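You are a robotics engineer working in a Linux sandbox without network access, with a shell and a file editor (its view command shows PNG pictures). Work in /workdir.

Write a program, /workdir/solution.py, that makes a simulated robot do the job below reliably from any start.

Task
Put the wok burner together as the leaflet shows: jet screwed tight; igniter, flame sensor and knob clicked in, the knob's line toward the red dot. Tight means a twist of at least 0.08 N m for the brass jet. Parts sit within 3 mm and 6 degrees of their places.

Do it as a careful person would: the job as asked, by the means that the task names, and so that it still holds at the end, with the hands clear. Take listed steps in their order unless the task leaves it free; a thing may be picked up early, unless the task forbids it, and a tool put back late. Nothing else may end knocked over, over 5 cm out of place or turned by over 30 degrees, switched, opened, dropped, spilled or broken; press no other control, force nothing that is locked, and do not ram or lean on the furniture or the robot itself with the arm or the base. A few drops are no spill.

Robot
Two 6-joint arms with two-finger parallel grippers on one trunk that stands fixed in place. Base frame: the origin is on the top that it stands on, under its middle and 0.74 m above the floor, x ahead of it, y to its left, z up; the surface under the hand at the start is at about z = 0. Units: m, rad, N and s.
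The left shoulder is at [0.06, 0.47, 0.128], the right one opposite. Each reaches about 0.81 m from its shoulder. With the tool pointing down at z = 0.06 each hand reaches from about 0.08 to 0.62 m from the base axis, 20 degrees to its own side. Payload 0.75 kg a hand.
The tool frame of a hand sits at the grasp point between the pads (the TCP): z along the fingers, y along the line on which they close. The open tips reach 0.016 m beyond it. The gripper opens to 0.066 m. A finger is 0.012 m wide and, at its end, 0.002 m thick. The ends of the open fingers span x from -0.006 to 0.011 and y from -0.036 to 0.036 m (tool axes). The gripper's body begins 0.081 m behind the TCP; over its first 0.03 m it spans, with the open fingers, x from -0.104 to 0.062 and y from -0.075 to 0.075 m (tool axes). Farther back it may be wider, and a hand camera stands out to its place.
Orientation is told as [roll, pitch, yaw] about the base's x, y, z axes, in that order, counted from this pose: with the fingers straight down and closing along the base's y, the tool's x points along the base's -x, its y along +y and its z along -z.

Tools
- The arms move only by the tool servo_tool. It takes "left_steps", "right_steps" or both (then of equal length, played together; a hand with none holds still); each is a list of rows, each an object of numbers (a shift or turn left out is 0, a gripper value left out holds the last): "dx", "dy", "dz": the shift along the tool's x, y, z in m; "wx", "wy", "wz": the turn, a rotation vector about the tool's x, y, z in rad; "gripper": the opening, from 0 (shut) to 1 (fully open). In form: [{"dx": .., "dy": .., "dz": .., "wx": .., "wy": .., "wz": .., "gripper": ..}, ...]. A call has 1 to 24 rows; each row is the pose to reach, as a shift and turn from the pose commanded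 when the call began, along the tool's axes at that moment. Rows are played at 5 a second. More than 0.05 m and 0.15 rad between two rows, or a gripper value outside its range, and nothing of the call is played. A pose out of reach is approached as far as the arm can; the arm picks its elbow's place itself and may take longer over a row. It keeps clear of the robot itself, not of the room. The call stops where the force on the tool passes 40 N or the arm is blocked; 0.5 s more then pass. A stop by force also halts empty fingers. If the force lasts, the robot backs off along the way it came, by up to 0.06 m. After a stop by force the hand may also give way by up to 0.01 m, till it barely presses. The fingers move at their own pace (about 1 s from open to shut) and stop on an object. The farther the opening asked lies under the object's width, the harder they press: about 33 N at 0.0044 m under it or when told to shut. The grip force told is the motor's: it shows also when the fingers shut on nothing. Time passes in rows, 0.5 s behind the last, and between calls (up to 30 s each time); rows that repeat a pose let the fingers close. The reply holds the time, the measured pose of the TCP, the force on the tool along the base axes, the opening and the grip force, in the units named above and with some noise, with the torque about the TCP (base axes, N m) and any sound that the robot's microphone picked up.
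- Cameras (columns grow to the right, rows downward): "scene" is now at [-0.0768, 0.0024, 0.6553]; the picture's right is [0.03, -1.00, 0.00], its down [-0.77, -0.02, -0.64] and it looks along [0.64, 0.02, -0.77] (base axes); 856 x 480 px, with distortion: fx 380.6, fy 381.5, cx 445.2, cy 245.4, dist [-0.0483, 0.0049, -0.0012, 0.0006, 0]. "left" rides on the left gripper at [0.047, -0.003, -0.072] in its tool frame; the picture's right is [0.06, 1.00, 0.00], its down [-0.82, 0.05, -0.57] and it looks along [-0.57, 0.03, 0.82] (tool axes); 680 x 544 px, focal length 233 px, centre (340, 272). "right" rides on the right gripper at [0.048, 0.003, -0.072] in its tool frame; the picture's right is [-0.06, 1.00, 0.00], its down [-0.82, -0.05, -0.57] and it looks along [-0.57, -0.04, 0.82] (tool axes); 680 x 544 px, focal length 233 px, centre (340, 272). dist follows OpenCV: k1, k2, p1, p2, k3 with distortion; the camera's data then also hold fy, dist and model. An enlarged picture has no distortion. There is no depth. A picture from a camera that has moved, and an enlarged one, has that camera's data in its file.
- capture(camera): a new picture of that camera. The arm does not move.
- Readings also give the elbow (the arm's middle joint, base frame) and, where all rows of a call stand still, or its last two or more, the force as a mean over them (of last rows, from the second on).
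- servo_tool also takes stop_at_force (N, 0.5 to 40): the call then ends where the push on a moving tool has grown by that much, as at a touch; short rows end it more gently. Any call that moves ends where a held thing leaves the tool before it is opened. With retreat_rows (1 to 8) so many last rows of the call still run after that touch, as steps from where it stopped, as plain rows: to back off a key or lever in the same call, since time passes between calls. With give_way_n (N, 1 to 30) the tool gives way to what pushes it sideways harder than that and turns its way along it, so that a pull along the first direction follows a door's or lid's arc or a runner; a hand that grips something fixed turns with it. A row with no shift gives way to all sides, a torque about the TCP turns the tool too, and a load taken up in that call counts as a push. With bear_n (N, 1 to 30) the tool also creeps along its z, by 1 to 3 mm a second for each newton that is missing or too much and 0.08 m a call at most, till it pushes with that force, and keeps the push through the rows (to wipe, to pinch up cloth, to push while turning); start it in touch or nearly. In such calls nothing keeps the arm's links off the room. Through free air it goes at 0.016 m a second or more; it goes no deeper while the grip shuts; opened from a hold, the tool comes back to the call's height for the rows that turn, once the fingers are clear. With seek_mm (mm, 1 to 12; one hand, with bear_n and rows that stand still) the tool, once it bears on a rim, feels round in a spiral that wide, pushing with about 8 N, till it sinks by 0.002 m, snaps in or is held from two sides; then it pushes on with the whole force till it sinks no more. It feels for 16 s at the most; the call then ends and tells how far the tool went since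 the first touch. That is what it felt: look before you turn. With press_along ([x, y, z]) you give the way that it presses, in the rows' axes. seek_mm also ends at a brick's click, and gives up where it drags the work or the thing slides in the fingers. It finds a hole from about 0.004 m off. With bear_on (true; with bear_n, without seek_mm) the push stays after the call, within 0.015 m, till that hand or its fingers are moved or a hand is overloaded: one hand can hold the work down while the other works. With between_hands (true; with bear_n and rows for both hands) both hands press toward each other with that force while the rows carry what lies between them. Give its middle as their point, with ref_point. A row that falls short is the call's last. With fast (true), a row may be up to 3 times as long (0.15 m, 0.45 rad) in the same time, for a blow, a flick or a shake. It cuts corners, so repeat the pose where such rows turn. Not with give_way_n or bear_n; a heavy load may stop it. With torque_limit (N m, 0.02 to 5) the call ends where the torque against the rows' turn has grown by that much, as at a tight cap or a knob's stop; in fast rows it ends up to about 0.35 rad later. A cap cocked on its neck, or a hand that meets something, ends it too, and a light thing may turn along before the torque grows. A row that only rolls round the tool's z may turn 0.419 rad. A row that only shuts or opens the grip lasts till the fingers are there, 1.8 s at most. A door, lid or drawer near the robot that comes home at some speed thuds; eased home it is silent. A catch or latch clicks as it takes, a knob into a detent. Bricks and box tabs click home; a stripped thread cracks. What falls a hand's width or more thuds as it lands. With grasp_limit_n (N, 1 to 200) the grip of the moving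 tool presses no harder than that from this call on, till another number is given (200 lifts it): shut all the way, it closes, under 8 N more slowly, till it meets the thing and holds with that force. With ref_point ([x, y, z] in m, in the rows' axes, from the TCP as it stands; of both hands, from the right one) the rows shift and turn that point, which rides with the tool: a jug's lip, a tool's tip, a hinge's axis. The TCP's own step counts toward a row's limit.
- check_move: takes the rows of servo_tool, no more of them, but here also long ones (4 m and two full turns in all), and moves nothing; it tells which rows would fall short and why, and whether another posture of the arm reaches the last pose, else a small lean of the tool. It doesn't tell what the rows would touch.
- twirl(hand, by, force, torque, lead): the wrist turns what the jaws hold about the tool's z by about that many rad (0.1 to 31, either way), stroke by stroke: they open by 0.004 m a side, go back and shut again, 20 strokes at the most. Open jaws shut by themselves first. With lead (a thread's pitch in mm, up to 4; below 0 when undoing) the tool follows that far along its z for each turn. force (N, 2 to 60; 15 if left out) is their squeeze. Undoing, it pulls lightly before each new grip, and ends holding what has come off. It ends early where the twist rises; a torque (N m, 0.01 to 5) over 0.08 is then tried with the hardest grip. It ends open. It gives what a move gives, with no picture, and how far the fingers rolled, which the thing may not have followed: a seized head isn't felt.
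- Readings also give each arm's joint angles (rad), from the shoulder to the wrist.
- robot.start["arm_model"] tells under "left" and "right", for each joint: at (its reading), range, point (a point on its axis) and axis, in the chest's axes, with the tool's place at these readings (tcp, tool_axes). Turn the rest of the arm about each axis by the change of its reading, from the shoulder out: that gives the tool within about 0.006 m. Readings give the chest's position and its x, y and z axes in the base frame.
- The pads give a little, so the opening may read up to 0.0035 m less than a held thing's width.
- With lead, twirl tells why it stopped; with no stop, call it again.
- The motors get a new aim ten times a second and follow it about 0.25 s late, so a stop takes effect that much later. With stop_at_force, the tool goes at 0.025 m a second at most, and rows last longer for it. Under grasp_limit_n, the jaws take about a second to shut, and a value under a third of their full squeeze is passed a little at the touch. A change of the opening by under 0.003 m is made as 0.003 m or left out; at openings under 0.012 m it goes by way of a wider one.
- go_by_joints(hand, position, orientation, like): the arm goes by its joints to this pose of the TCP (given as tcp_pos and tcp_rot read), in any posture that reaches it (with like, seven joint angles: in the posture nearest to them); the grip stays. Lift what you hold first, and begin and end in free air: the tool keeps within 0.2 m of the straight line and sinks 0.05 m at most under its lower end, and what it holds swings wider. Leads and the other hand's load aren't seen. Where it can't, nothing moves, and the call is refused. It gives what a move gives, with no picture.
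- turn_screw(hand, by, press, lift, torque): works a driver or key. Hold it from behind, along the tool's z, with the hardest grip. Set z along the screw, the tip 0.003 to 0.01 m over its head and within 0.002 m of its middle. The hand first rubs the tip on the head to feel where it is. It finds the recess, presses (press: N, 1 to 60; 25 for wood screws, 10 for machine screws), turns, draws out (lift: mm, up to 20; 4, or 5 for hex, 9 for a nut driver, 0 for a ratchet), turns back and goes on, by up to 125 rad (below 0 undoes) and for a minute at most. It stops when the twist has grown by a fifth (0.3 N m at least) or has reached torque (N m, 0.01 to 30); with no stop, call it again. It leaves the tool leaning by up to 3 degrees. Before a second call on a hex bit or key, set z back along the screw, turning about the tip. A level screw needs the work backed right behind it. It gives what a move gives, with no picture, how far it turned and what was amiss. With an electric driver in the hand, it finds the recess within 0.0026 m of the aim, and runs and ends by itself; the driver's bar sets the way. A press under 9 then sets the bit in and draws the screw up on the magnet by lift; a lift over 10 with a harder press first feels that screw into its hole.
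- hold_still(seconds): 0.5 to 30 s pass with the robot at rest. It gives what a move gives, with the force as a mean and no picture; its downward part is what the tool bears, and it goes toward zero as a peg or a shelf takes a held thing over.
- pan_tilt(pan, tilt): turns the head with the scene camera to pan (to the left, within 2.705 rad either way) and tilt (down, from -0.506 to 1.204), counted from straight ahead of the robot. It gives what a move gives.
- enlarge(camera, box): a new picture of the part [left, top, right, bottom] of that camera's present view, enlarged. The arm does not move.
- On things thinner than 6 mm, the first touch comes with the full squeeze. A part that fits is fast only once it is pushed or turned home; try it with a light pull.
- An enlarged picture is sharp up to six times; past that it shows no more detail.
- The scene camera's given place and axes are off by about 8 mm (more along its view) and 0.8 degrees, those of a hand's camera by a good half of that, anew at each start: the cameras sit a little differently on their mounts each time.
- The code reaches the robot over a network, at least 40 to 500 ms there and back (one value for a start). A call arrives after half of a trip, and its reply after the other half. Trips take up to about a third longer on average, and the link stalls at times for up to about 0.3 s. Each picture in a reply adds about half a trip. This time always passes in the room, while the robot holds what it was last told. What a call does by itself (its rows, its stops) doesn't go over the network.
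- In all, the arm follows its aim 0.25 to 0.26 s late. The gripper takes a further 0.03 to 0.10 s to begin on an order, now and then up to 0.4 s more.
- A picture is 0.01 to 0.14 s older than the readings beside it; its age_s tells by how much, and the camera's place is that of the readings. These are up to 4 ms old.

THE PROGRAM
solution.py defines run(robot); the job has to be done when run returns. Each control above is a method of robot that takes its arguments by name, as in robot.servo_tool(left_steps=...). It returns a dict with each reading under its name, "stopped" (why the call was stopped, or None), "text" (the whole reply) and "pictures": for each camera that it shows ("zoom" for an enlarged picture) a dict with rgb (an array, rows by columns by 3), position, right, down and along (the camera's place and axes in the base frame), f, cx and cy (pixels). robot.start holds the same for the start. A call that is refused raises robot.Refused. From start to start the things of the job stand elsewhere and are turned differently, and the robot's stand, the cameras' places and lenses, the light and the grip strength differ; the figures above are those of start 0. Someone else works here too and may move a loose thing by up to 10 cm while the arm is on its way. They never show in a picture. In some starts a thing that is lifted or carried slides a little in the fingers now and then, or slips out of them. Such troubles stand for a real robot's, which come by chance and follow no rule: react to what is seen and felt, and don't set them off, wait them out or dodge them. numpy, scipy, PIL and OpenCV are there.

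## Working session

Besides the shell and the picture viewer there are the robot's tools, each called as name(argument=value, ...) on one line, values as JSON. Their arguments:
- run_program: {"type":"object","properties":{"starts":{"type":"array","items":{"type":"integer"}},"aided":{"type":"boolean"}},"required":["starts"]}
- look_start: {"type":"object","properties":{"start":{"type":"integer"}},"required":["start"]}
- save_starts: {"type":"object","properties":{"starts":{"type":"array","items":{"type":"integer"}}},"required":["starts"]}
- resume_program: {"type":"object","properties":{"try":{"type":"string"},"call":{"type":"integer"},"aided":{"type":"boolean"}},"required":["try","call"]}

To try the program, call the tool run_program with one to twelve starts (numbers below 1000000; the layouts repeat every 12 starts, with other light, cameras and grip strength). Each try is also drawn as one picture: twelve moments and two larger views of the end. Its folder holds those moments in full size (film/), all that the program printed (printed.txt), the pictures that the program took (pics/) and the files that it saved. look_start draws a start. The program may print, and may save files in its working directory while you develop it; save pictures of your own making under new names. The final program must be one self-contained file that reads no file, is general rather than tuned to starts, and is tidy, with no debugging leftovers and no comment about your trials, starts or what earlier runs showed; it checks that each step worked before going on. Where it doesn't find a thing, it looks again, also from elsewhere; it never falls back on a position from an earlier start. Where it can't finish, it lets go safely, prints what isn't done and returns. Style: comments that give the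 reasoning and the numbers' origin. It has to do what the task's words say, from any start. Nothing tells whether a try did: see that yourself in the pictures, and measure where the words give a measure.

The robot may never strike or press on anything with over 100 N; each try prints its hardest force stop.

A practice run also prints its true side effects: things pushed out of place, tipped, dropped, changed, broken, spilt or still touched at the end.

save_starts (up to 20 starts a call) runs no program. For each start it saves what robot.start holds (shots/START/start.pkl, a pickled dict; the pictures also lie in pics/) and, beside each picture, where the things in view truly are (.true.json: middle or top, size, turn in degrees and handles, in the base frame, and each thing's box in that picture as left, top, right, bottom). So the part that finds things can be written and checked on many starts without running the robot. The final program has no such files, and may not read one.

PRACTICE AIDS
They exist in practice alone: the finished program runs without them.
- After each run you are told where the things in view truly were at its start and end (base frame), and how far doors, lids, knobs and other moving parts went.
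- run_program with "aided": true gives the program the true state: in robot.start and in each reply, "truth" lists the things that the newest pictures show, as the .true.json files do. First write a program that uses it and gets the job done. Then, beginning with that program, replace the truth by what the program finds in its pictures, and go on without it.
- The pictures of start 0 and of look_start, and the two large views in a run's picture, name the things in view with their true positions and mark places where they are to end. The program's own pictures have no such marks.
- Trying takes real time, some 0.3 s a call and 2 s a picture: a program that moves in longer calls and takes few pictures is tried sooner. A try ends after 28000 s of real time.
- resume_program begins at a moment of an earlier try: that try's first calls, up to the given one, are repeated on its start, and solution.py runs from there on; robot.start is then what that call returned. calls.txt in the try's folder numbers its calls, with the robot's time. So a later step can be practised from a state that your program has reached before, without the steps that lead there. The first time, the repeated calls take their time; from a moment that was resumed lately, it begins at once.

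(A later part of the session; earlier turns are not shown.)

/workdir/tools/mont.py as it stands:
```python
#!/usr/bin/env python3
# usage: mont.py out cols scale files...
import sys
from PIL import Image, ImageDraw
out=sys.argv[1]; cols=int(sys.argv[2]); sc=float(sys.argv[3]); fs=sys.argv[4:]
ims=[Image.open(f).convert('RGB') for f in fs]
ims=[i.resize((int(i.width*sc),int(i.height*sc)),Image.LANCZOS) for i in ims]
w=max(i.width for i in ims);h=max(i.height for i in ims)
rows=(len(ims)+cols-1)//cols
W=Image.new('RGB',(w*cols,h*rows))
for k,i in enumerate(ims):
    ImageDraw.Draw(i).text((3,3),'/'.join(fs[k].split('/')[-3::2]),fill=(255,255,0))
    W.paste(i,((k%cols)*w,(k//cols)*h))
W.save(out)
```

run_program(starts=[120,122,123,124,125,126,127,128,129,130], aided=true)

```text
start 120: the program ran to its end; ended at 49 s after 38 calls; force stops 0; side effects: none; picture: runs/008_start120/film.png
truly, at the start (base frame, m): grey mixing tube middle [0.274, 0.262, 0.017], turned -40.0 degrees; grey burner head middle [0.428, 0.256, 0.016], turned -93.0 degrees; large brass flame ring middle [0.423, 0.433, 0.01], turned 141.0 degrees; black cover ring middle [0.249, 0.425, 0.01], turned 109.0 degrees; small brass crown middle [0.303, -0.154, 0.013], turned -93.0 degrees; black centre disc middle [0.299, -0.239, 0.011], turned -93.0 degrees; black pan support arm middle [0.433, -0.15, 0.043], turned -3.0 degrees; black pan support arm middle [0.431, -0.21, 0.043], turned -3.0 degrees; black pan support arm middle [0.428, -0.27, 0.043], turned -3.0 degrees; black pan support arm middle [0.425, -0.33, 0.043], turned -3.0 degrees; green bezel middle [0.3, -0.329, 0.014], turned -93.0 degrees; brass jet middle [0.201, -0.178, 0.012], turned -89.0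 degrees; white igniter middle [0.247, -0.155, 0.01], turned -96.0 degrees; copper flame sensor middle [0.18, -0.39, 0.002], turned -96.0 degrees; black control knob middle [0.135, -0.27, 0.003], turned 133.0 degrees; steel burner base middle [0.347, 0.044, 0.036], turned -93.0 degrees
truly, at the end (base frame, m): grey mixing tube middle [0.274, 0.262, 0.017], turned -40.0 degrees; grey burner head middle [0.428, 0.256, 0.016], turned -93.0 degrees; large brass flame ring middle [0.423, 0.433, 0.01], turned 141.0 degrees; black cover ring middle [0.249, 0.425, 0.01], turned 109.0 degrees; small brass crown middle [0.303, -0.154, 0.013], turned -93.0 degrees; black centre disc middle [0.299, -0.239, 0.011], turned -93.0 degrees; black pan support arm middle [0.433, -0.15, 0.043], turned -3.0 degrees; black pan support arm middle [0.431, -0.21, 0.043], turned -3.0 degrees; black pan support arm middle [0.428, -0.27, 0.043], turned -3.0 degrees; black pan support arm middle [0.425, -0.33, 0.043], turned -3.0 degrees; green bezel middle [0.3, -0.329, 0.014], turned -93.0 degrees; brass jet middle [0.201, -0.178, 0.012], turned -89.0 degrees; white igniter middle [0.247, -0.155, 0.01], turned -96.0 degrees; copper flame sensor middle [0.18, -0.39, 0.002], turned -96.0 degrees; black control knob middle [0.135, -0.27, 0.003], turned 133.0 degrees; steel burner base middle [0.347, 0.044, 0.036], turned -93.0 degrees
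wall 1799023654 48

start 122: the program ran to its end; ended at 49 s after 36 calls; force stops 0; side effects: none; picture: runs/008_start122/film.png
truly, at the start (base frame, m): grey mixing tube middle [0.267, 0.302, 0.018], turned 159.0 degrees; grey burner head middle [0.425, 0.302, 0.017], turned -89.0 degrees; large brass flame ring middle [0.489, 0.467, 0.011], turned -153.0 degrees; black cover ring middle [0.266, 0.454, 0.011], turned -52.0 degrees; small brass crown middle [0.329, -0.115, 0.014], turned -89.0 degrees; black centre disc middle [0.348, -0.189, 0.012], turned -51.0 degrees; black pan support arm middle [0.459, -0.102, 0.044], turned 1.0 degrees; black pan support arm middle [0.46, -0.162, 0.044], turned 1.0 degrees; black pan support arm middle [0.462, -0.222, 0.044], turned 1.0 degrees; black pan support arm middle [0.463, -0.282, 0.044], turned 1.0 degrees; green bezel middle [0.338, -0.29, 0.015], turned -89.0 degrees; brass jet middle [0.155, -0.137, 0.001], turned 17.0 degrees; white igniter middle [0.17, -0.135, -0.001], turned 0.0 degrees; copper flame sensor middle [0.175, -0.347, -0.001], turned 48.0 degrees; black control knob middle [0.206, -0.276, 0.016], turned 116.0 degrees; steel burner base middle [0.36, 0.086, 0.037], turned -89.0 degrees
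truly, at the end (base frame, m): grey mixing tube middle [0.267, 0.302, 0.018], turned 159.0 degrees; grey burner head middle [0.425, 0.302, 0.017], turned -89.0 degrees; large brass flame ring middle [0.489, 0.467, 0.011], turned -153.0 degrees; black cover ring middle [0.266, 0.454, 0.011], turned -52.0 degrees; small brass crown middle [0.329, -0.115, 0.014], turned -89.0 degrees; black centre disc middle [0.348, -0.189, 0.012], turned -51.0 degrees; black pan support arm middle [0.459, -0.102, 0.044], turned 1.0 degrees; black pan support arm middle [0.46, -0.162, 0.044], turned 1.0 degrees; black pan support arm middle [0.462, -0.222, 0.044], turned 1.0 degrees; black pan support arm middle [0.463, -0.282, 0.044], turned 1.0 degrees; green bezel middle [0.338, -0.29, 0.015], turned -89.0 degrees; brass jet middle [0.155, -0.137, 0.001], turned 17.0 degrees; white igniter middle [0.17, -0.135, -0.001], turned 0.0 degrees; copper flame sensor middle [0.175, -0.347, -0.001], turned 48.0 degrees; black control knob middle [0.206, -0.276, 0.016], turned 116.0 degrees; steel burner base middle [0.36, 0.086, 0.037], turned -89.0 degrees
wall 1799023635 50

start 123: the program ran to its end; ended at 61 s after 38 calls; force stops 0; side effects: none; picture: runs/008_start123/film.png
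truly, at the start (base frame, m): grey mixing tube middle [0.125, 0.181, 0.007], turned -59.0 degrees; grey burner head middle [0.389, 0.187, 0.017], turned -161.0 degrees; large brass flame ring middle [0.373, 0.344, 0.012], turned -2.0 degrees; black cover ring middle [0.171, 0.301, 0.012], turned 17.0 degrees; small brass crown middle [0.52, -0.441, 0.015], turned 125.0 degrees; black centre disc middle [0.374, -0.334, 0.012], turned -151.0 degrees; black pan support arm middle [0.457, -0.207, 0.045], turned 5.0 degrees; black pan support arm middle [0.462, -0.267, 0.045], turned 5.0 degrees; black pan support arm middle [0.467, -0.327, 0.045], turned 5.0 degrees; black pan support arm middle [0.472, -0.387, 0.045], turned 5.0 degrees; green bezel middle [0.348, -0.403, 0.016], turned -85.0 degrees; brass jet middle [0.161, -0.27, 0.002], turned -174.0 degrees; white igniter middle [0.2, -0.22, 0.012], turned -46.0 degrees; copper flame sensor middle [0.304, -0.418, 0.013], turned -177.0 degrees; black control knob middle [0.273, -0.328, 0.017], turned -160.0 degrees; steel burner base middle [0.345, -0.026, 0.038], turned -85.0 degrees
truly, at the end (base frame, m): grey mixing tube middle [0.125, 0.181, 0.007], turned -59.0 degrees; grey burner head middle [0.389, 0.187, 0.017], turned -161.0 degrees; large brass flame ring middle [0.373, 0.344, 0.012], turned -2.0 degrees; black cover ring middle [0.171, 0.301, 0.012], turned 17.0 degrees; small brass crown middle [0.52, -0.441, 0.015], turned 125.0 degrees; black centre disc middle [0.374, -0.334, 0.012], turned -151.0 degrees; black pan support arm middle [0.457, -0.207, 0.045], turned 5.0 degrees; black pan support arm middle [0.462, -0.267, 0.045], turned 5.0 degrees; black pan support arm middle [0.467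, -0.327, 0.045], turned 5.0 degrees; black pan support arm middle [0.472, -0.387, 0.045], turned 5.0 degrees; green bezel middle [0.348, -0.403, 0.016], turned -85.0 degrees; brass jet middle [0.161, -0.27, 0.002], turned -174.0 degrees; white igniter middle [0.2, -0.22, 0.012], turned -46.0 degrees; copper flame sensor middle [0.304, -0.418, 0.013], turned -177.0 degrees; black control knob middle [0.273, -0.328, 0.017], turned -160.0 degrees; steel burner base middle [0.345, -0.026, 0.038], turned -85.0 degrees
wall 1799023637 58

start 124: the program ran to its end; ended at 48 s after 38 calls; force stops 0; side effects: none; picture: runs/008_start124/film.png
truly, at the start (base frame, m): grey mixing tube middle [0.252, 0.313, 0.016], turned 97.0 degrees; grey burner head middle [0.473, 0.225, 0.015], turned -97.0 degrees; large brass flame ring middle [0.59, 0.39, 0.007], turned 46.0 degrees; black cover ring middle [0.355, 0.432, 0.009], turned -103.0 degrees; small brass crown middle [0.3, -0.42, 0.007], turned 40.0 degrees; black centre disc middle [0.309, -0.259, 0.01], turned -97.0 degrees; black pan support arm middle [0.449, -0.18, 0.042], turned -7.0 degrees; black pan support arm middle [0.442, -0.24, 0.042], turned -7.0 degrees; black pan support arm middle [0.435, -0.299, 0.042], turned -7.0 degrees; black pan support arm middle [0.428, -0.359, 0.042], turned -7.0 degrees; green bezel middle [0.303, -0.349, 0.013], turned -97.0 degrees; brass jet middle [0.264, -0.214, 0.011], turned -154.0 degrees; white igniter middle [0.208, -0.139, 0.009], turned -3.0 degrees; copper flame sensor middle [0.186, -0.249, 0.009], turned 55.0 degrees; black control knob middle [0.139, -0.349, 0.002], turned 35.0 degrees; steel burner base middle [0.377, 0.02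, 0.035], turned -97.0 degrees
truly, at the end (base frame, m): grey mixing tube middle [0.252, 0.313, 0.016], turned 97.0 degrees; grey burner head middle [0.473, 0.225, 0.015], turned -97.0 degrees; large brass flame ring middle [0.59, 0.39, 0.007], turned 46.0 degrees; black cover ring middle [0.355, 0.432, 0.009], turned -103.0 degrees; small brass crown middle [0.3, -0.42, 0.007], turned 40.0 degrees; black centre disc middle [0.309, -0.259, 0.01], turned -97.0 degrees; black pan support arm middle [0.449, -0.18, 0.042], turned -7.0 degrees; black pan support arm middle [0.442, -0.24, 0.042], turned -7.0 degrees; black pan support arm middle [0.435, -0.299, 0.042], turned -7.0 degrees; black pan support arm middle [0.428, -0.359, 0.042], turned -7.0 degrees; green bezel middle [0.303, -0.349, 0.013], turned -97.0 degrees; brass jet middle [0.264, -0.214, 0.011], turned -154.0 degrees; white igniter middle [0.208, -0.139, 0.009], turned -3.0 degrees; copper flame sensor middle [0.186, -0.249, 0.009], turned 55.0 degrees; black control knob middle [0.139, -0.349, 0.002], turned 35.0 degrees; steel burner base middle [0.377, 0.02, 0.035], turned -97.0 degrees
wall 1799023621 49

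start 125: the program ran to its end; ended at 48 s after 38 calls; force stops 0; side effects: none; picture: runs/008_start125/film.png
truly, at the start (base frame, m): grey mixing tube middle [0.237, 0.244, 0.02], turned 160.0 degrees; grey burner head middle [0.507, 0.25, 0.018], turned -84.0 degrees; large brass flame ring middle [0.456, 0.452, 0.013], turned -3.0 degrees; black cover ring middle [0.244, 0.378, 0.013], turned -12.0 degrees; small brass crown middle [0.336, -0.152, 0.016], turned -92.0 degrees; black centre disc middle [0.346, -0.259, 0.013], turned 132.0 degrees; black pan support arm middle [0.466, -0.148, 0.046], turned -2.0 degrees; black pan support arm middle [0.463, -0.208, 0.046], turned -2.0 degrees; black pan support arm middle [0.461, -0.268, 0.046], turned -2.0 degrees; black pan support arm middle [0.458, -0.328, 0.046], turned -2.0 degrees; green bezel middle [0.333, -0.327, 0.017], turned -92.0 degrees; brass jet middle [0.188, -0.072, 0.003], turned 153.0 degrees; white igniter middle [0.166, -0.148, 0.001], turned 30.0 degrees; copper flame sensor middle [0.184, -0.387, 0.001], turned -14.0 degrees; black control knob middle [0.144, -0.329, 0.006], turned 5.0 degrees; steel burner base middle [0.378, 0.046, 0.039], turned -92.0 degrees
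truly, at the end (base frame, m): grey mixing tube middle [0.237, 0.244, 0.02], turned 160.0 degrees; grey burner head middle [0.507, 0.25, 0.018], turned -84.0 degrees; large brass flame ring middle [0.456, 0.452, 0.013], turned -3.0 degrees; black cover ring middle [0.244, 0.378, 0.013], turned -12.0 degrees; small brass crown middle [0.336, -0.152, 0.016], turned -92.0 degrees; black centre disc middle [0.346, -0.259, 0.013], turned 132.0 degrees; black pan support arm middle [0.466, -0.148, 0.046], turned -2.0 degrees; black pan support arm middle [0.463, -0.208, 0.046], turned -2.0 degrees; black pan support arm middle [0.461, -0.268, 0.046], turned -2.0 degrees; black pan support arm middle [0.458, -0.328, 0.046], turned -2.0 degrees; green bezel middle [0.333, -0.327, 0.017], turned -92.0 degrees; brass jet middle [0.188, -0.072, 0.003], turned 153.0 degrees; white igniter middle [0.166, -0.148, 0.001], turned 30.0 degrees; copper flame sensor middle [0.184, -0.387, 0.001], turned -14.0 degrees; black control knob middle [0.144, -0.329, 0.006], turned 5.0 degrees; steel burner base middle [0.378, 0.046, 0.039], turned -92.0 degrees
wall 1799023621 50

start 126: the program ran to its end; ended at 46 s after 38 calls; force stops 0; side effects: none; picture: runs/008_start126/film.png
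truly, at the start (base frame, m): grey mixing tube middle [0.143, 0.23, 0.004], turned 108.0 degrees; grey burner head middle [0.343, 0.323, 0.015], turned -1.0 degrees; large brass flame ring middle [0.508, 0.477, 0.009], turned -125.0 degrees; black cover ring middle [0.306, 0.531, 0.008], turned -164.0 degrees; small brass crown middle [0.328, -0.102, 0.012], turned -89.0 degrees; black centre disc middle [0.379, -0.17, 0.01], turned 30.0 degrees; black pan support arm middle [0.457, -0.09, 0.042], turned 1.0 degrees; black pan support arm middle [0.458, -0.15, 0.042], turned 1.0 degrees; black pan support arm middle [0.459, -0.21, 0.042], turned 1.0 degrees; black pan support arm middle [0.46, -0.27, 0.042], turned 1.0 degrees; green bezel middle [0.335, -0.277, 0.013], turned -89.0 degrees; brass jet middle [0.178, 0.012, -0.001], turned -158.0 degrees; white igniter middle [0.276, -0.177, 0.009], turned -70.0 degrees; copper flame sensor middle [0.18, -0.233, -0.003], turned 129.0 degrees; black control knob middle [0.156, -0.321, 0.002], turned -116.0 degrees; steel burner base middle [0.359, 0.098, 0.035], turned -89.0 degrees
truly, at the end (base frame, m): grey mixing tube middle [0.143, 0.23, 0.004], turned 108.0 degrees; grey burner head middle [0.343, 0.323, 0.015], turned -1.0 degrees; large brass flame ring middle [0.508, 0.477, 0.009], turned -125.0 degrees; black cover ring middle [0.306, 0.531, 0.008], turned -164.0 degrees; small brass crown middle [0.328, -0.102, 0.012], turned -89.0 degrees; black centre disc middle [0.379, -0.17, 0.01], turned 30.0 degrees; black pan support arm middle [0.457, -0.09, 0.042], turned 1.0 degrees; black pan support arm middle [0.458, -0.15, 0.042], turned 1.0 degrees; black pan support arm middle [0.459, -0.21, 0.042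], turned 1.0 degrees; black pan support arm middle [0.46, -0.27, 0.042], turned 1.0 degrees; green bezel middle [0.335, -0.277, 0.013], turned -89.0 degrees; brass jet middle [0.178, 0.012, -0.001], turned -158.0 degrees; white igniter middle [0.276, -0.177, 0.009], turned -70.0 degrees; copper flame sensor middle [0.18, -0.233, -0.003], turned 129.0 degrees; black control knob middle [0.156, -0.321, 0.002], turned -116.0 degrees; steel burner base middle [0.359, 0.098, 0.035], turned -89.0 degrees
wall 1799023639 49

start 127: the program ran to its end; ended at 45 s after 38 calls; force stops 0; side effects: none; picture: runs/008_start127/film.png
truly, at the start (base frame, m): grey mixing tube middle [0.174, 0.269, 0.008], turned -121.0 degrees; grey burner head middle [0.447, 0.259, 0.019], turned -96.0 degrees; large brass flame ring middle [0.475, 0.446, 0.014], turned 164.0 degrees; black cover ring middle [0.298, 0.418, 0.013], turned 139.0 degrees; small brass crown middle [0.352, -0.369, 0.016], turned 149.0 degrees; black centre disc middle [0.295, -0.168, 0.014], turned -172.0 degrees; black pan support arm middle [0.432, -0.147, 0.046], turned -6.0 degrees; black pan support arm middle [0.426, -0.206, 0.046], turned -6.0 degrees; black pan support arm middle [0.42, -0.266, 0.046], turned -6.0 degrees; black pan support arm middle [0.414, -0.326, 0.046], turned -6.0 degrees; green bezel middle [0.289, -0.319, 0.018], turned -96.0 degrees; brass jet middle [0.148, -0.121, 0.004], turned 115.0 degrees; white igniter middle [0.272, -0.229, 0.013], turned 5.0 degrees; copper flame sensor middle [0.174, -0.278, 0.013], turned 139.0 degrees; black control knob middle [0.134, -0.221, 0.006], turned 69.0 degrees; steel burner base middle [0.355, 0.052, 0.039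], turned -96.0 degrees
truly, at the end (base frame, m): grey mixing tube middle [0.174, 0.269, 0.008], turned -121.0 degrees; grey burner head middle [0.447, 0.259, 0.019], turned -96.0 degrees; large brass flame ring middle [0.475, 0.446, 0.014], turned 164.0 degrees; black cover ring middle [0.298, 0.418, 0.013], turned 139.0 degrees; small brass crown middle [0.352, -0.369, 0.016], turned 149.0 degrees; black centre disc middle [0.295, -0.168, 0.014], turned -172.0 degrees; black pan support arm middle [0.432, -0.147, 0.046], turned -6.0 degrees; black pan support arm middle [0.426, -0.206, 0.046], turned -6.0 degrees; black pan support arm middle [0.42, -0.266, 0.046], turned -6.0 degrees; black pan support arm middle [0.414, -0.326, 0.046], turned -6.0 degrees; green bezel middle [0.289, -0.319, 0.018], turned -96.0 degrees; brass jet middle [0.148, -0.121, 0.004], turned 115.0 degrees; white igniter middle [0.272, -0.229, 0.013], turned 5.0 degrees; copper flame sensor middle [0.174, -0.278, 0.013], turned 139.0 degrees; black control knob middle [0.134, -0.221, 0.006], turned 69.0 degrees; steel burner base middle [0.355, 0.052, 0.039], turned -96.0 degrees
wall 1799023655 47

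start 128: the program ran to its end; ended at 46 s after 38 calls; force stops 0; side effects: none; picture: runs/008_start128/film.png
truly, at the start (base frame, m): grey mixing tube middle [0.143, 0.23, 0.009], turned 78.0 degrees; grey burner head middle [0.465, 0.279, 0.019], turned -6.0 degrees; large brass flame ring middle [0.528, 0.453, 0.012], turned 53.0 degrees; black cover ring middle [0.312, 0.399, 0.014], turned -65.0 degrees; small brass crown middle [0.333, -0.14, 0.017], turned -89.0 degrees; black centre disc middle [0.525, -0.379, 0.008], turned -67.0 degrees; black pan support arm middle [0.463, -0.128, 0.047], turned 1.0 degrees; black pan support arm middle [0.464, -0.188, 0.047], turned 1.0 degrees; black pan support arm middle [0.465, -0.248, 0.047], turned 1.0 degrees; black pan support arm middle [0.466, -0.308, 0.047], turned 1.0 degrees; green bezel middle [0.341, -0.315, 0.018], turned -89.0 degrees; brass jet middle [0.225, -0.184, 0.016], turned 39.0 degrees; white igniter middle [0.217, -0.121, 0.013], turned -41.0 degrees; copper flame sensor middle [0.158, -0.227, 0.002], turned 111.0 degrees; black control knob middle [0.178, -0.358, 0.007], turned -38.0 degrees; steel burner base middle [0.364, 0.061, 0.04], turned -89.0 degrees
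truly, at the end (base frame, m): grey mixing tube middle [0.143, 0.23, 0.009], turned 78.0 degrees; grey burner head middle [0.465, 0.279, 0.019], turned -6.0 degrees; large brass flame ring middle [0.528, 0.453, 0.012], turned 53.0 degrees; black cover ring middle [0.312, 0.399, 0.014], turned -65.0 degrees; small brass crown middle [0.333, -0.14, 0.017], turned -89.0 degrees; black centre disc middle [0.525, -0.379, 0.008], turned -67.0 degrees; black pan support arm middle [0.463, -0.128, 0.047], turned 1.0 degrees; black pan support arm middle [0.464, -0.188, 0.047], turned 1.0 degrees; black pan support arm middle [0.465, -0.248, 0.047], turned 1.0 degrees; black pan support arm middle [0.466, -0.308, 0.047], turned 1.0 degrees; green bezel middle [0.341, -0.315, 0.018], turned -89.0 degrees; brass jet middle [0.225, -0.184, 0.016], turned 39.0 degrees; white igniter middle [0.217, -0.121, 0.013], turned -41.0 degrees; copper flame sensor middle [0.158, -0.227, 0.002], turned 111.0 degrees; black control knob middle [0.178, -0.358, 0.007], turned -38.0 degrees; steel burner base middle [0.364, 0.061, 0.04], turned -89.0 degrees
wall 1799023619 49

start 129: the program ran to its end; ended at 50 s after 37 calls; force stops 0; side effects: none; picture: runs/008_start129/film.png
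truly, at the start (base frame, m): grey mixing tube middle [0.245, 0.158, 0.018], turned -122.0 degrees; grey burner head middle [0.441, 0.2, 0.017], turned -86.0 degrees; large brass flame ring middle [0.512, 0.383, 0.011], turned -59.0 degrees; black cover ring middle [0.225, 0.392, 0.011], turned 140.0 degrees; small brass crown middle [0.597, -0.366, 0.009], turned -174.0 degrees; black centre disc middle [0.413, -0.281, 0.012], turned 68.0 degrees; black pan support arm middle [0.495, -0.203, 0.044], turned 4.0 degrees; black pan support arm middle [0.499, -0.262, 0.044], turned 4.0 degrees; black pan support arm middle [0.504, -0.322, 0.044], turned 4.0 degrees; black pan support arm middle [0.508, -0.382, 0.044], turned 4.0 degrees; green bezel middle [0.384, -0.396, 0.016], turned -86.0 degrees; brass jet middle [0.238, -0.226, 0.014], turned 97.0 degrees; white igniter middle [0.185, -0.2, -0.001], turned 27.0 degrees; copper flame sensor middle [0.2, -0.401, -0.001], turned -142.0 degrees; black control knob middle [0.278, -0.457, 0.016], turned -72.0 degrees; steel burner base middle [0.386, -0.02, 0.037], turned -86.0 degrees
truly, at the end (base frame, m): grey mixing tube middle [0.245, 0.158, 0.018], turned -122.0 degrees; grey burner head middle [0.441, 0.2, 0.017], turned -86.0 degrees; large brass flame ring middle [0.512, 0.383, 0.011], turned -59.0 degrees; black cover ring middle [0.225, 0.392, 0.011], turned 140.0 degrees; small brass crown middle [0.597, -0.366, 0.009], turned -174.0 degrees; black centre disc middle [0.413, -0.281, 0.012], turned 68.0 degrees; black pan support arm middle [0.495, -0.203, 0.044], turned 4.0 degrees; black pan support arm middle [0.499, -0.262, 0.044], turned 4.0 degrees; black pan support arm middle [0.504, -0.322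, 0.044], turned 4.0 degrees; black pan support arm middle [0.508, -0.382, 0.044], turned 4.0 degrees; green bezel middle [0.384, -0.396, 0.016], turned -86.0 degrees; brass jet middle [0.238, -0.226, 0.014], turned 97.0 degrees; white igniter middle [0.185, -0.2, -0.001], turned 27.0 degrees; copper flame sensor middle [0.2, -0.401, -0.001], turned -142.0 degrees; black control knob middle [0.278, -0.457, 0.016], turned -72.0 degrees; steel burner base middle [0.386, -0.02, 0.037], turned -86.0 degrees
wall 1799023639 52

start 130: the program ran to its end; ended at 53 s after 38 calls; force stops 0; side effects: none; picture: runs/008_start130/film.png
truly, at the start (base frame, m): grey mixing tube middle [0.22, 0.256, 0.017], turned -13.0 degrees; grey burner head middle [0.449, 0.295, 0.016], turned -92.0 degrees; large brass flame ring middle [0.497, 0.463, 0.011], turned 180.0 degrees; black cover ring middle [0.336, 0.485, 0.01], turned 33.0 degrees; small brass crown middle [0.328, -0.116, 0.013], turned -92.0 degrees; black centre disc middle [0.366, -0.202, 0.011], turned 148.0 degrees; black pan support arm middle [0.458, -0.111, 0.043], turned -2.0 degrees; black pan support arm middle [0.456, -0.171, 0.043], turned -2.0 degrees; black pan support arm middle [0.454, -0.231, 0.043], turned -2.0 degrees; black pan support arm middle [0.451, -0.291, 0.043], turned -2.0 degrees; green bezel middle [0.326, -0.291, 0.015], turned -92.0 degrees; brass jet middle [0.16, -0.088, 0.001], turned -130.0 degrees; white igniter middle [0.179, -0.18, -0.002], turned -68.0 degrees; copper flame sensor middle [0.209, -0.363, -0.002], turned -47.0 degrees; black control knob middle [0.163, -0.311, 0.003], turned 105.0 degrees; steel burner base middle [0.37, 0.083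, 0.036], turned -92.0 degrees
truly, at the end (base frame, m): grey mixing tube middle [0.22, 0.256, 0.017], turned -13.0 degrees; grey burner head middle [0.449, 0.295, 0.016], turned -92.0 degrees; large brass flame ring middle [0.497, 0.463, 0.011], turned 180.0 degrees; black cover ring middle [0.336, 0.485, 0.01], turned 33.0 degrees; small brass crown middle [0.328, -0.116, 0.013], turned -92.0 degrees; black centre disc middle [0.366, -0.202, 0.011], turned 148.0 degrees; black pan support arm middle [0.458, -0.111, 0.043], turned -2.0 degrees; black pan support arm middle [0.456, -0.171, 0.043], turned -2.0 degrees; black pan support arm middle [0.454, -0.231, 0.043], turned -2.0 degrees; black pan support arm middle [0.451, -0.291, 0.043], turned -2.0 degrees; green bezel middle [0.326, -0.291, 0.015], turned -92.0 degrees; brass jet middle [0.16, -0.088, 0.001], turned -130.0 degrees; white igniter middle [0.179, -0.18, -0.002], turned -68.0 degrees; copper flame sensor middle [0.209, -0.363, -0.002], turned -47.0 degrees; black control knob middle [0.163, -0.311, 0.003], turned 105.0 degrees; steel burner base middle [0.37, 0.083, 0.036], turned -92.0 degrees
wall 1799023621 54
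```

```bash
cd /workdir; ls runs/007_start121 runs/007_start121/pics; python tools/mont.py /tmp/a.png 2 1 $(ls runs/007_start121/pics/*zoom*.png | head -6)
```

```text
runs/007_start121:
calls.txt
film
film.png
log.pkl
out.txt
pics
printed.txt
solution.py

runs/007_start121/pics:
000_left.json
000_left.png
000_right.json
000_right.png
000_scene.json
000_scene.png
005_scene.json
005_scene.png
006_zoom.json
006_zoom.png
007_zoom.json
007_zoom.png
008_zoom.json
008_zoom.png
009_zoom.json
009_zoom.png
010_zoom.json
010_zoom.png
011_zoom.json
011_zoom.png
014_left.json
014_left.png
016_left.json
016_left.png
017_zoom.json
017_zoom.png
027_left.json
027_left.png
031_right.json
031_right.png
034_right.json
034_right.png
035_zoom.json
035_zoom.png
044_right.json
044_right.png
```

View /tmp/a.png

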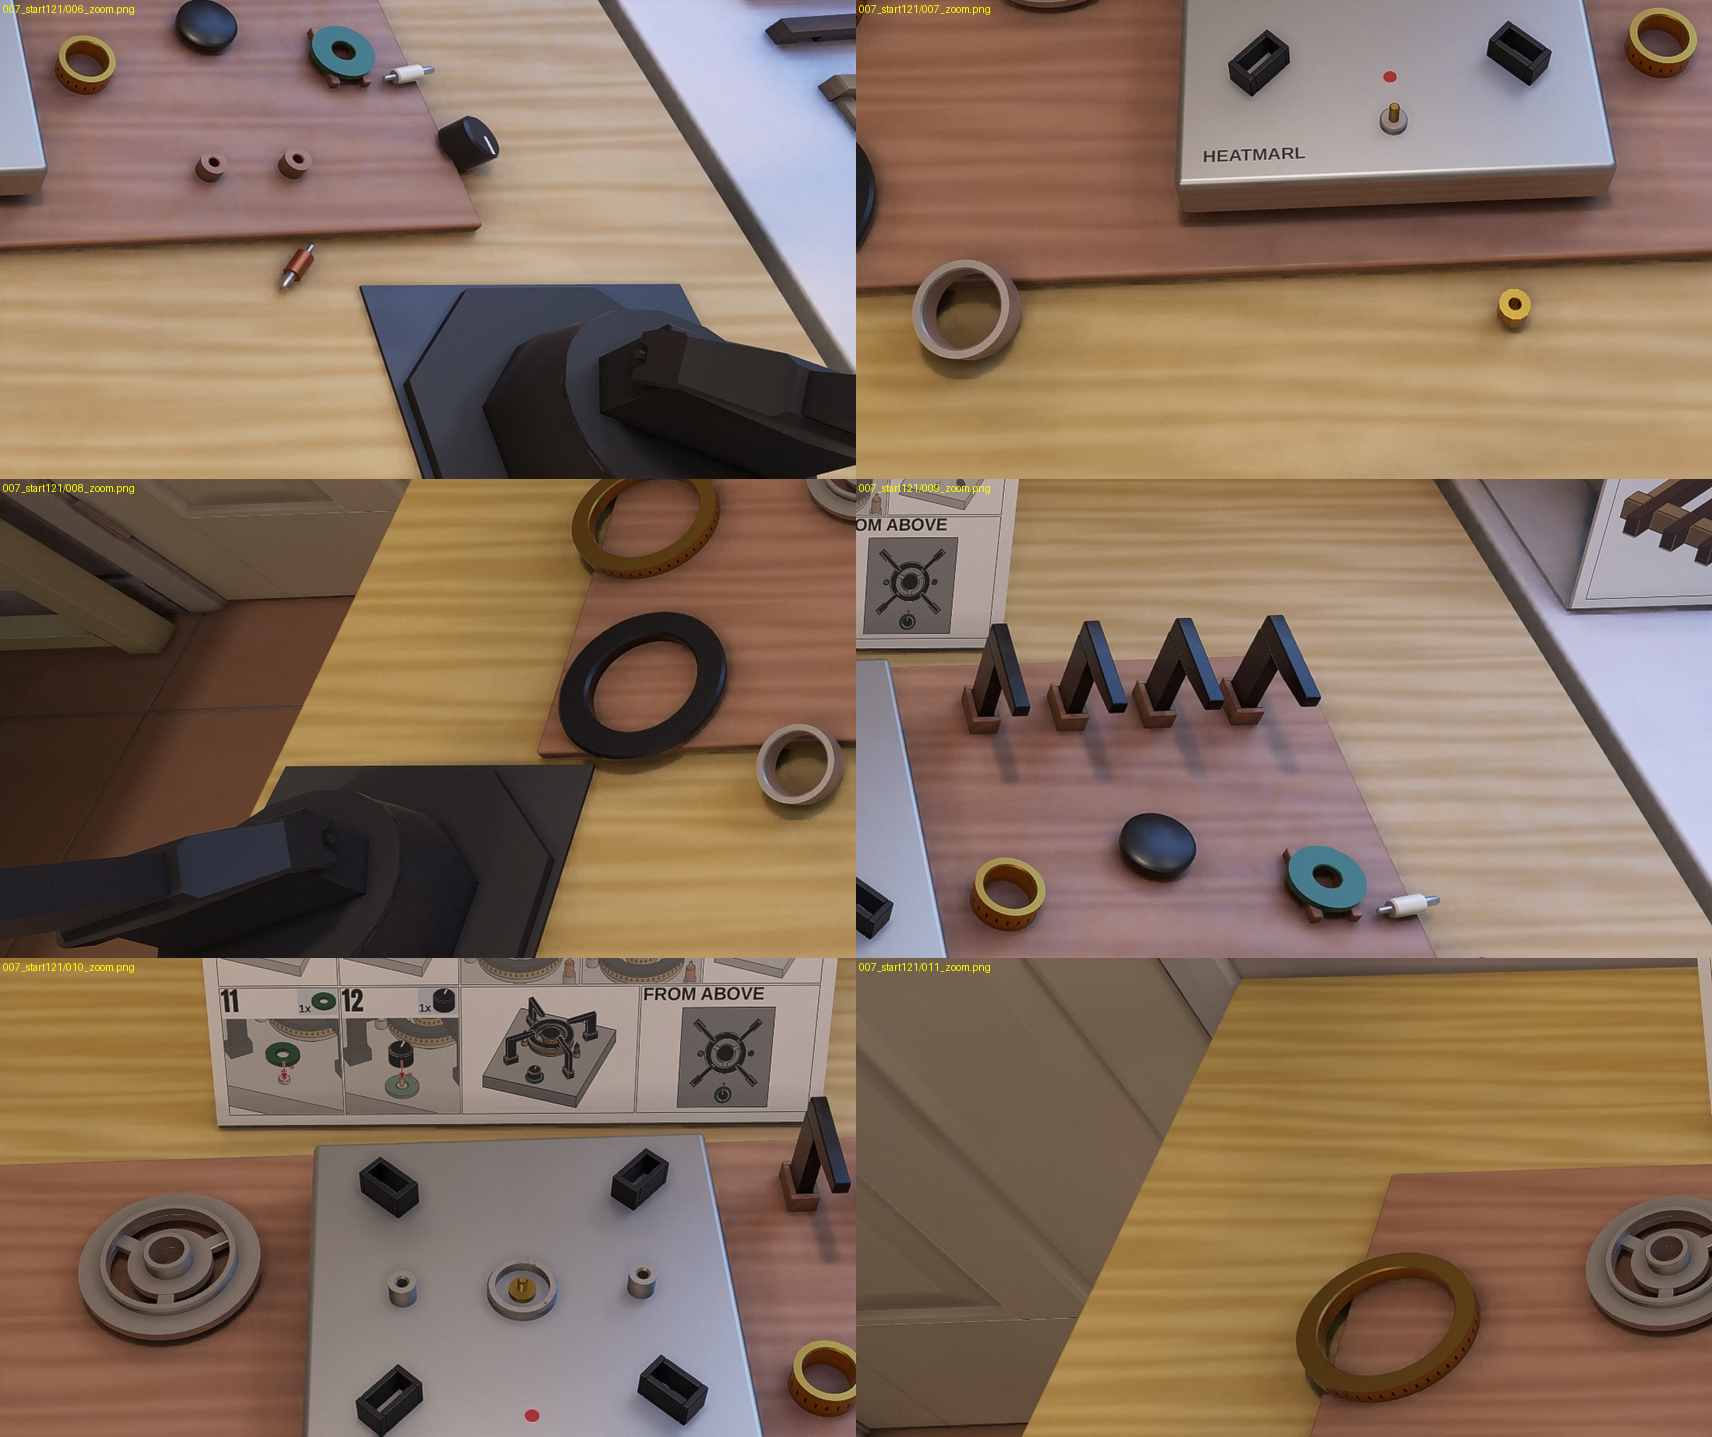

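```bash
cd /workdir; ls runs/002_start0/pics/*.png; python tools/mont.py /tmp/a.png 4 0.5 $(ls runs/002_start0/pics/*zoom*.png); python tools/mont.py /tmp/b.png 4 0.7 $(ls runs/008_start126/pics/*.png | tail -8); cat runs/008_start126/out.txt
```

```text
runs/002_start0/pics/000_left.png
runs/002_start0/pics/000_right.png
runs/002_start0/pics/000_scene.png
runs/002_start0/pics/003_scene.png
runs/002_start0/pics/004_zoom.png
runs/002_start0/pics/005_zoom.png
runs/002_start0/pics/006_zoom.png
runs/002_start0/pics/007_zoom.png
runs/002_start0/pics/008_zoom.png
runs/002_start0/pics/009_zoom.png
runs/002_start0/pics/010_zoom.png
runs/002_start0/pics/011_zoom.png
runs/002_start0/pics/012_zoom.png
runs/002_start0/pics/013_zoom.png
runs/002_start0/pics/014_zoom.png
runs/002_start0/pics/015_zoom.png
swing [ 2.02 -1.37  1.11 -0.25 -0.28  0.01]
swing [ 0.04  2.29 -2.7   0.34 -0.01  0.28]
move [-1.12  1.51 -2.14  0.08  0.28 -0.17]
  settle [-0.03  0.24  2.22  0.05  0.01  0.38]
  settle [ 1.08  0.27  2.17  0.03 -0.27  0.2 ]
move [ 1.26 -0.35  2.61 -0.54 -0.19 -0.02]
  settle [-1.5   0.12  0.11 -0.11  0.24  0.12]
  settle [ 0.47  0.37 -0.07  0.22 -0.02 -0.44]
swing [ 1.32  0.02  0.02  0.11 -0.06  0.12]
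[array([-2.22,  0.  ,  3.72,  0.  ]), array([ 2.58, -3.13,  6.2 ,  1.99]), array([-2.64, -0.93,  3.84,  0.63]), array([  0.6 , -12.92,   2.35,   1.99]), array([  2.16, -19.37,   4.28,   6.45]), array([-1.33,  0.  ,  3.15,  0.  ])]
swing [-0.33  1.08 -0.98  0.23  0.06 -0.05]
swing [ 0.51 -1.84  1.39 -0.42 -0.03 -0.03]
move [-0.04 -0.65  2.85  0.42 -0.1  -0.18]
  settle [-0.46  0.61 -0.02 -0.32  0.33  0.17]
  settle [ 0.59  0.03 -2.58  0.04 -0.14 -0.26]
move [-0.02  0.5   0.12  0.14 -0.1   0.04]
  settle [-0.57  1.36  2.66  0.21  0.12  0.12]
  settle [-0.28 -0.18 -2.26  0.    0.14 -0.33]
swing [ 0.58 -0.75 -0.74 -0.21 -0.29 -0.14]
[array([1.77, 0.  , 2.63, 0.  ]), array([-6.36, -2.14,  8.65,  1.28]), array([ 3.84, -1.67,  5.96,  0.93]), array([ -0.4 , -24.94,   2.17,   4.67]), array([-7.66,  8.73,  5.07,  1.39]), array([0.13, 0.  , 5.  , 0.  ])]
```

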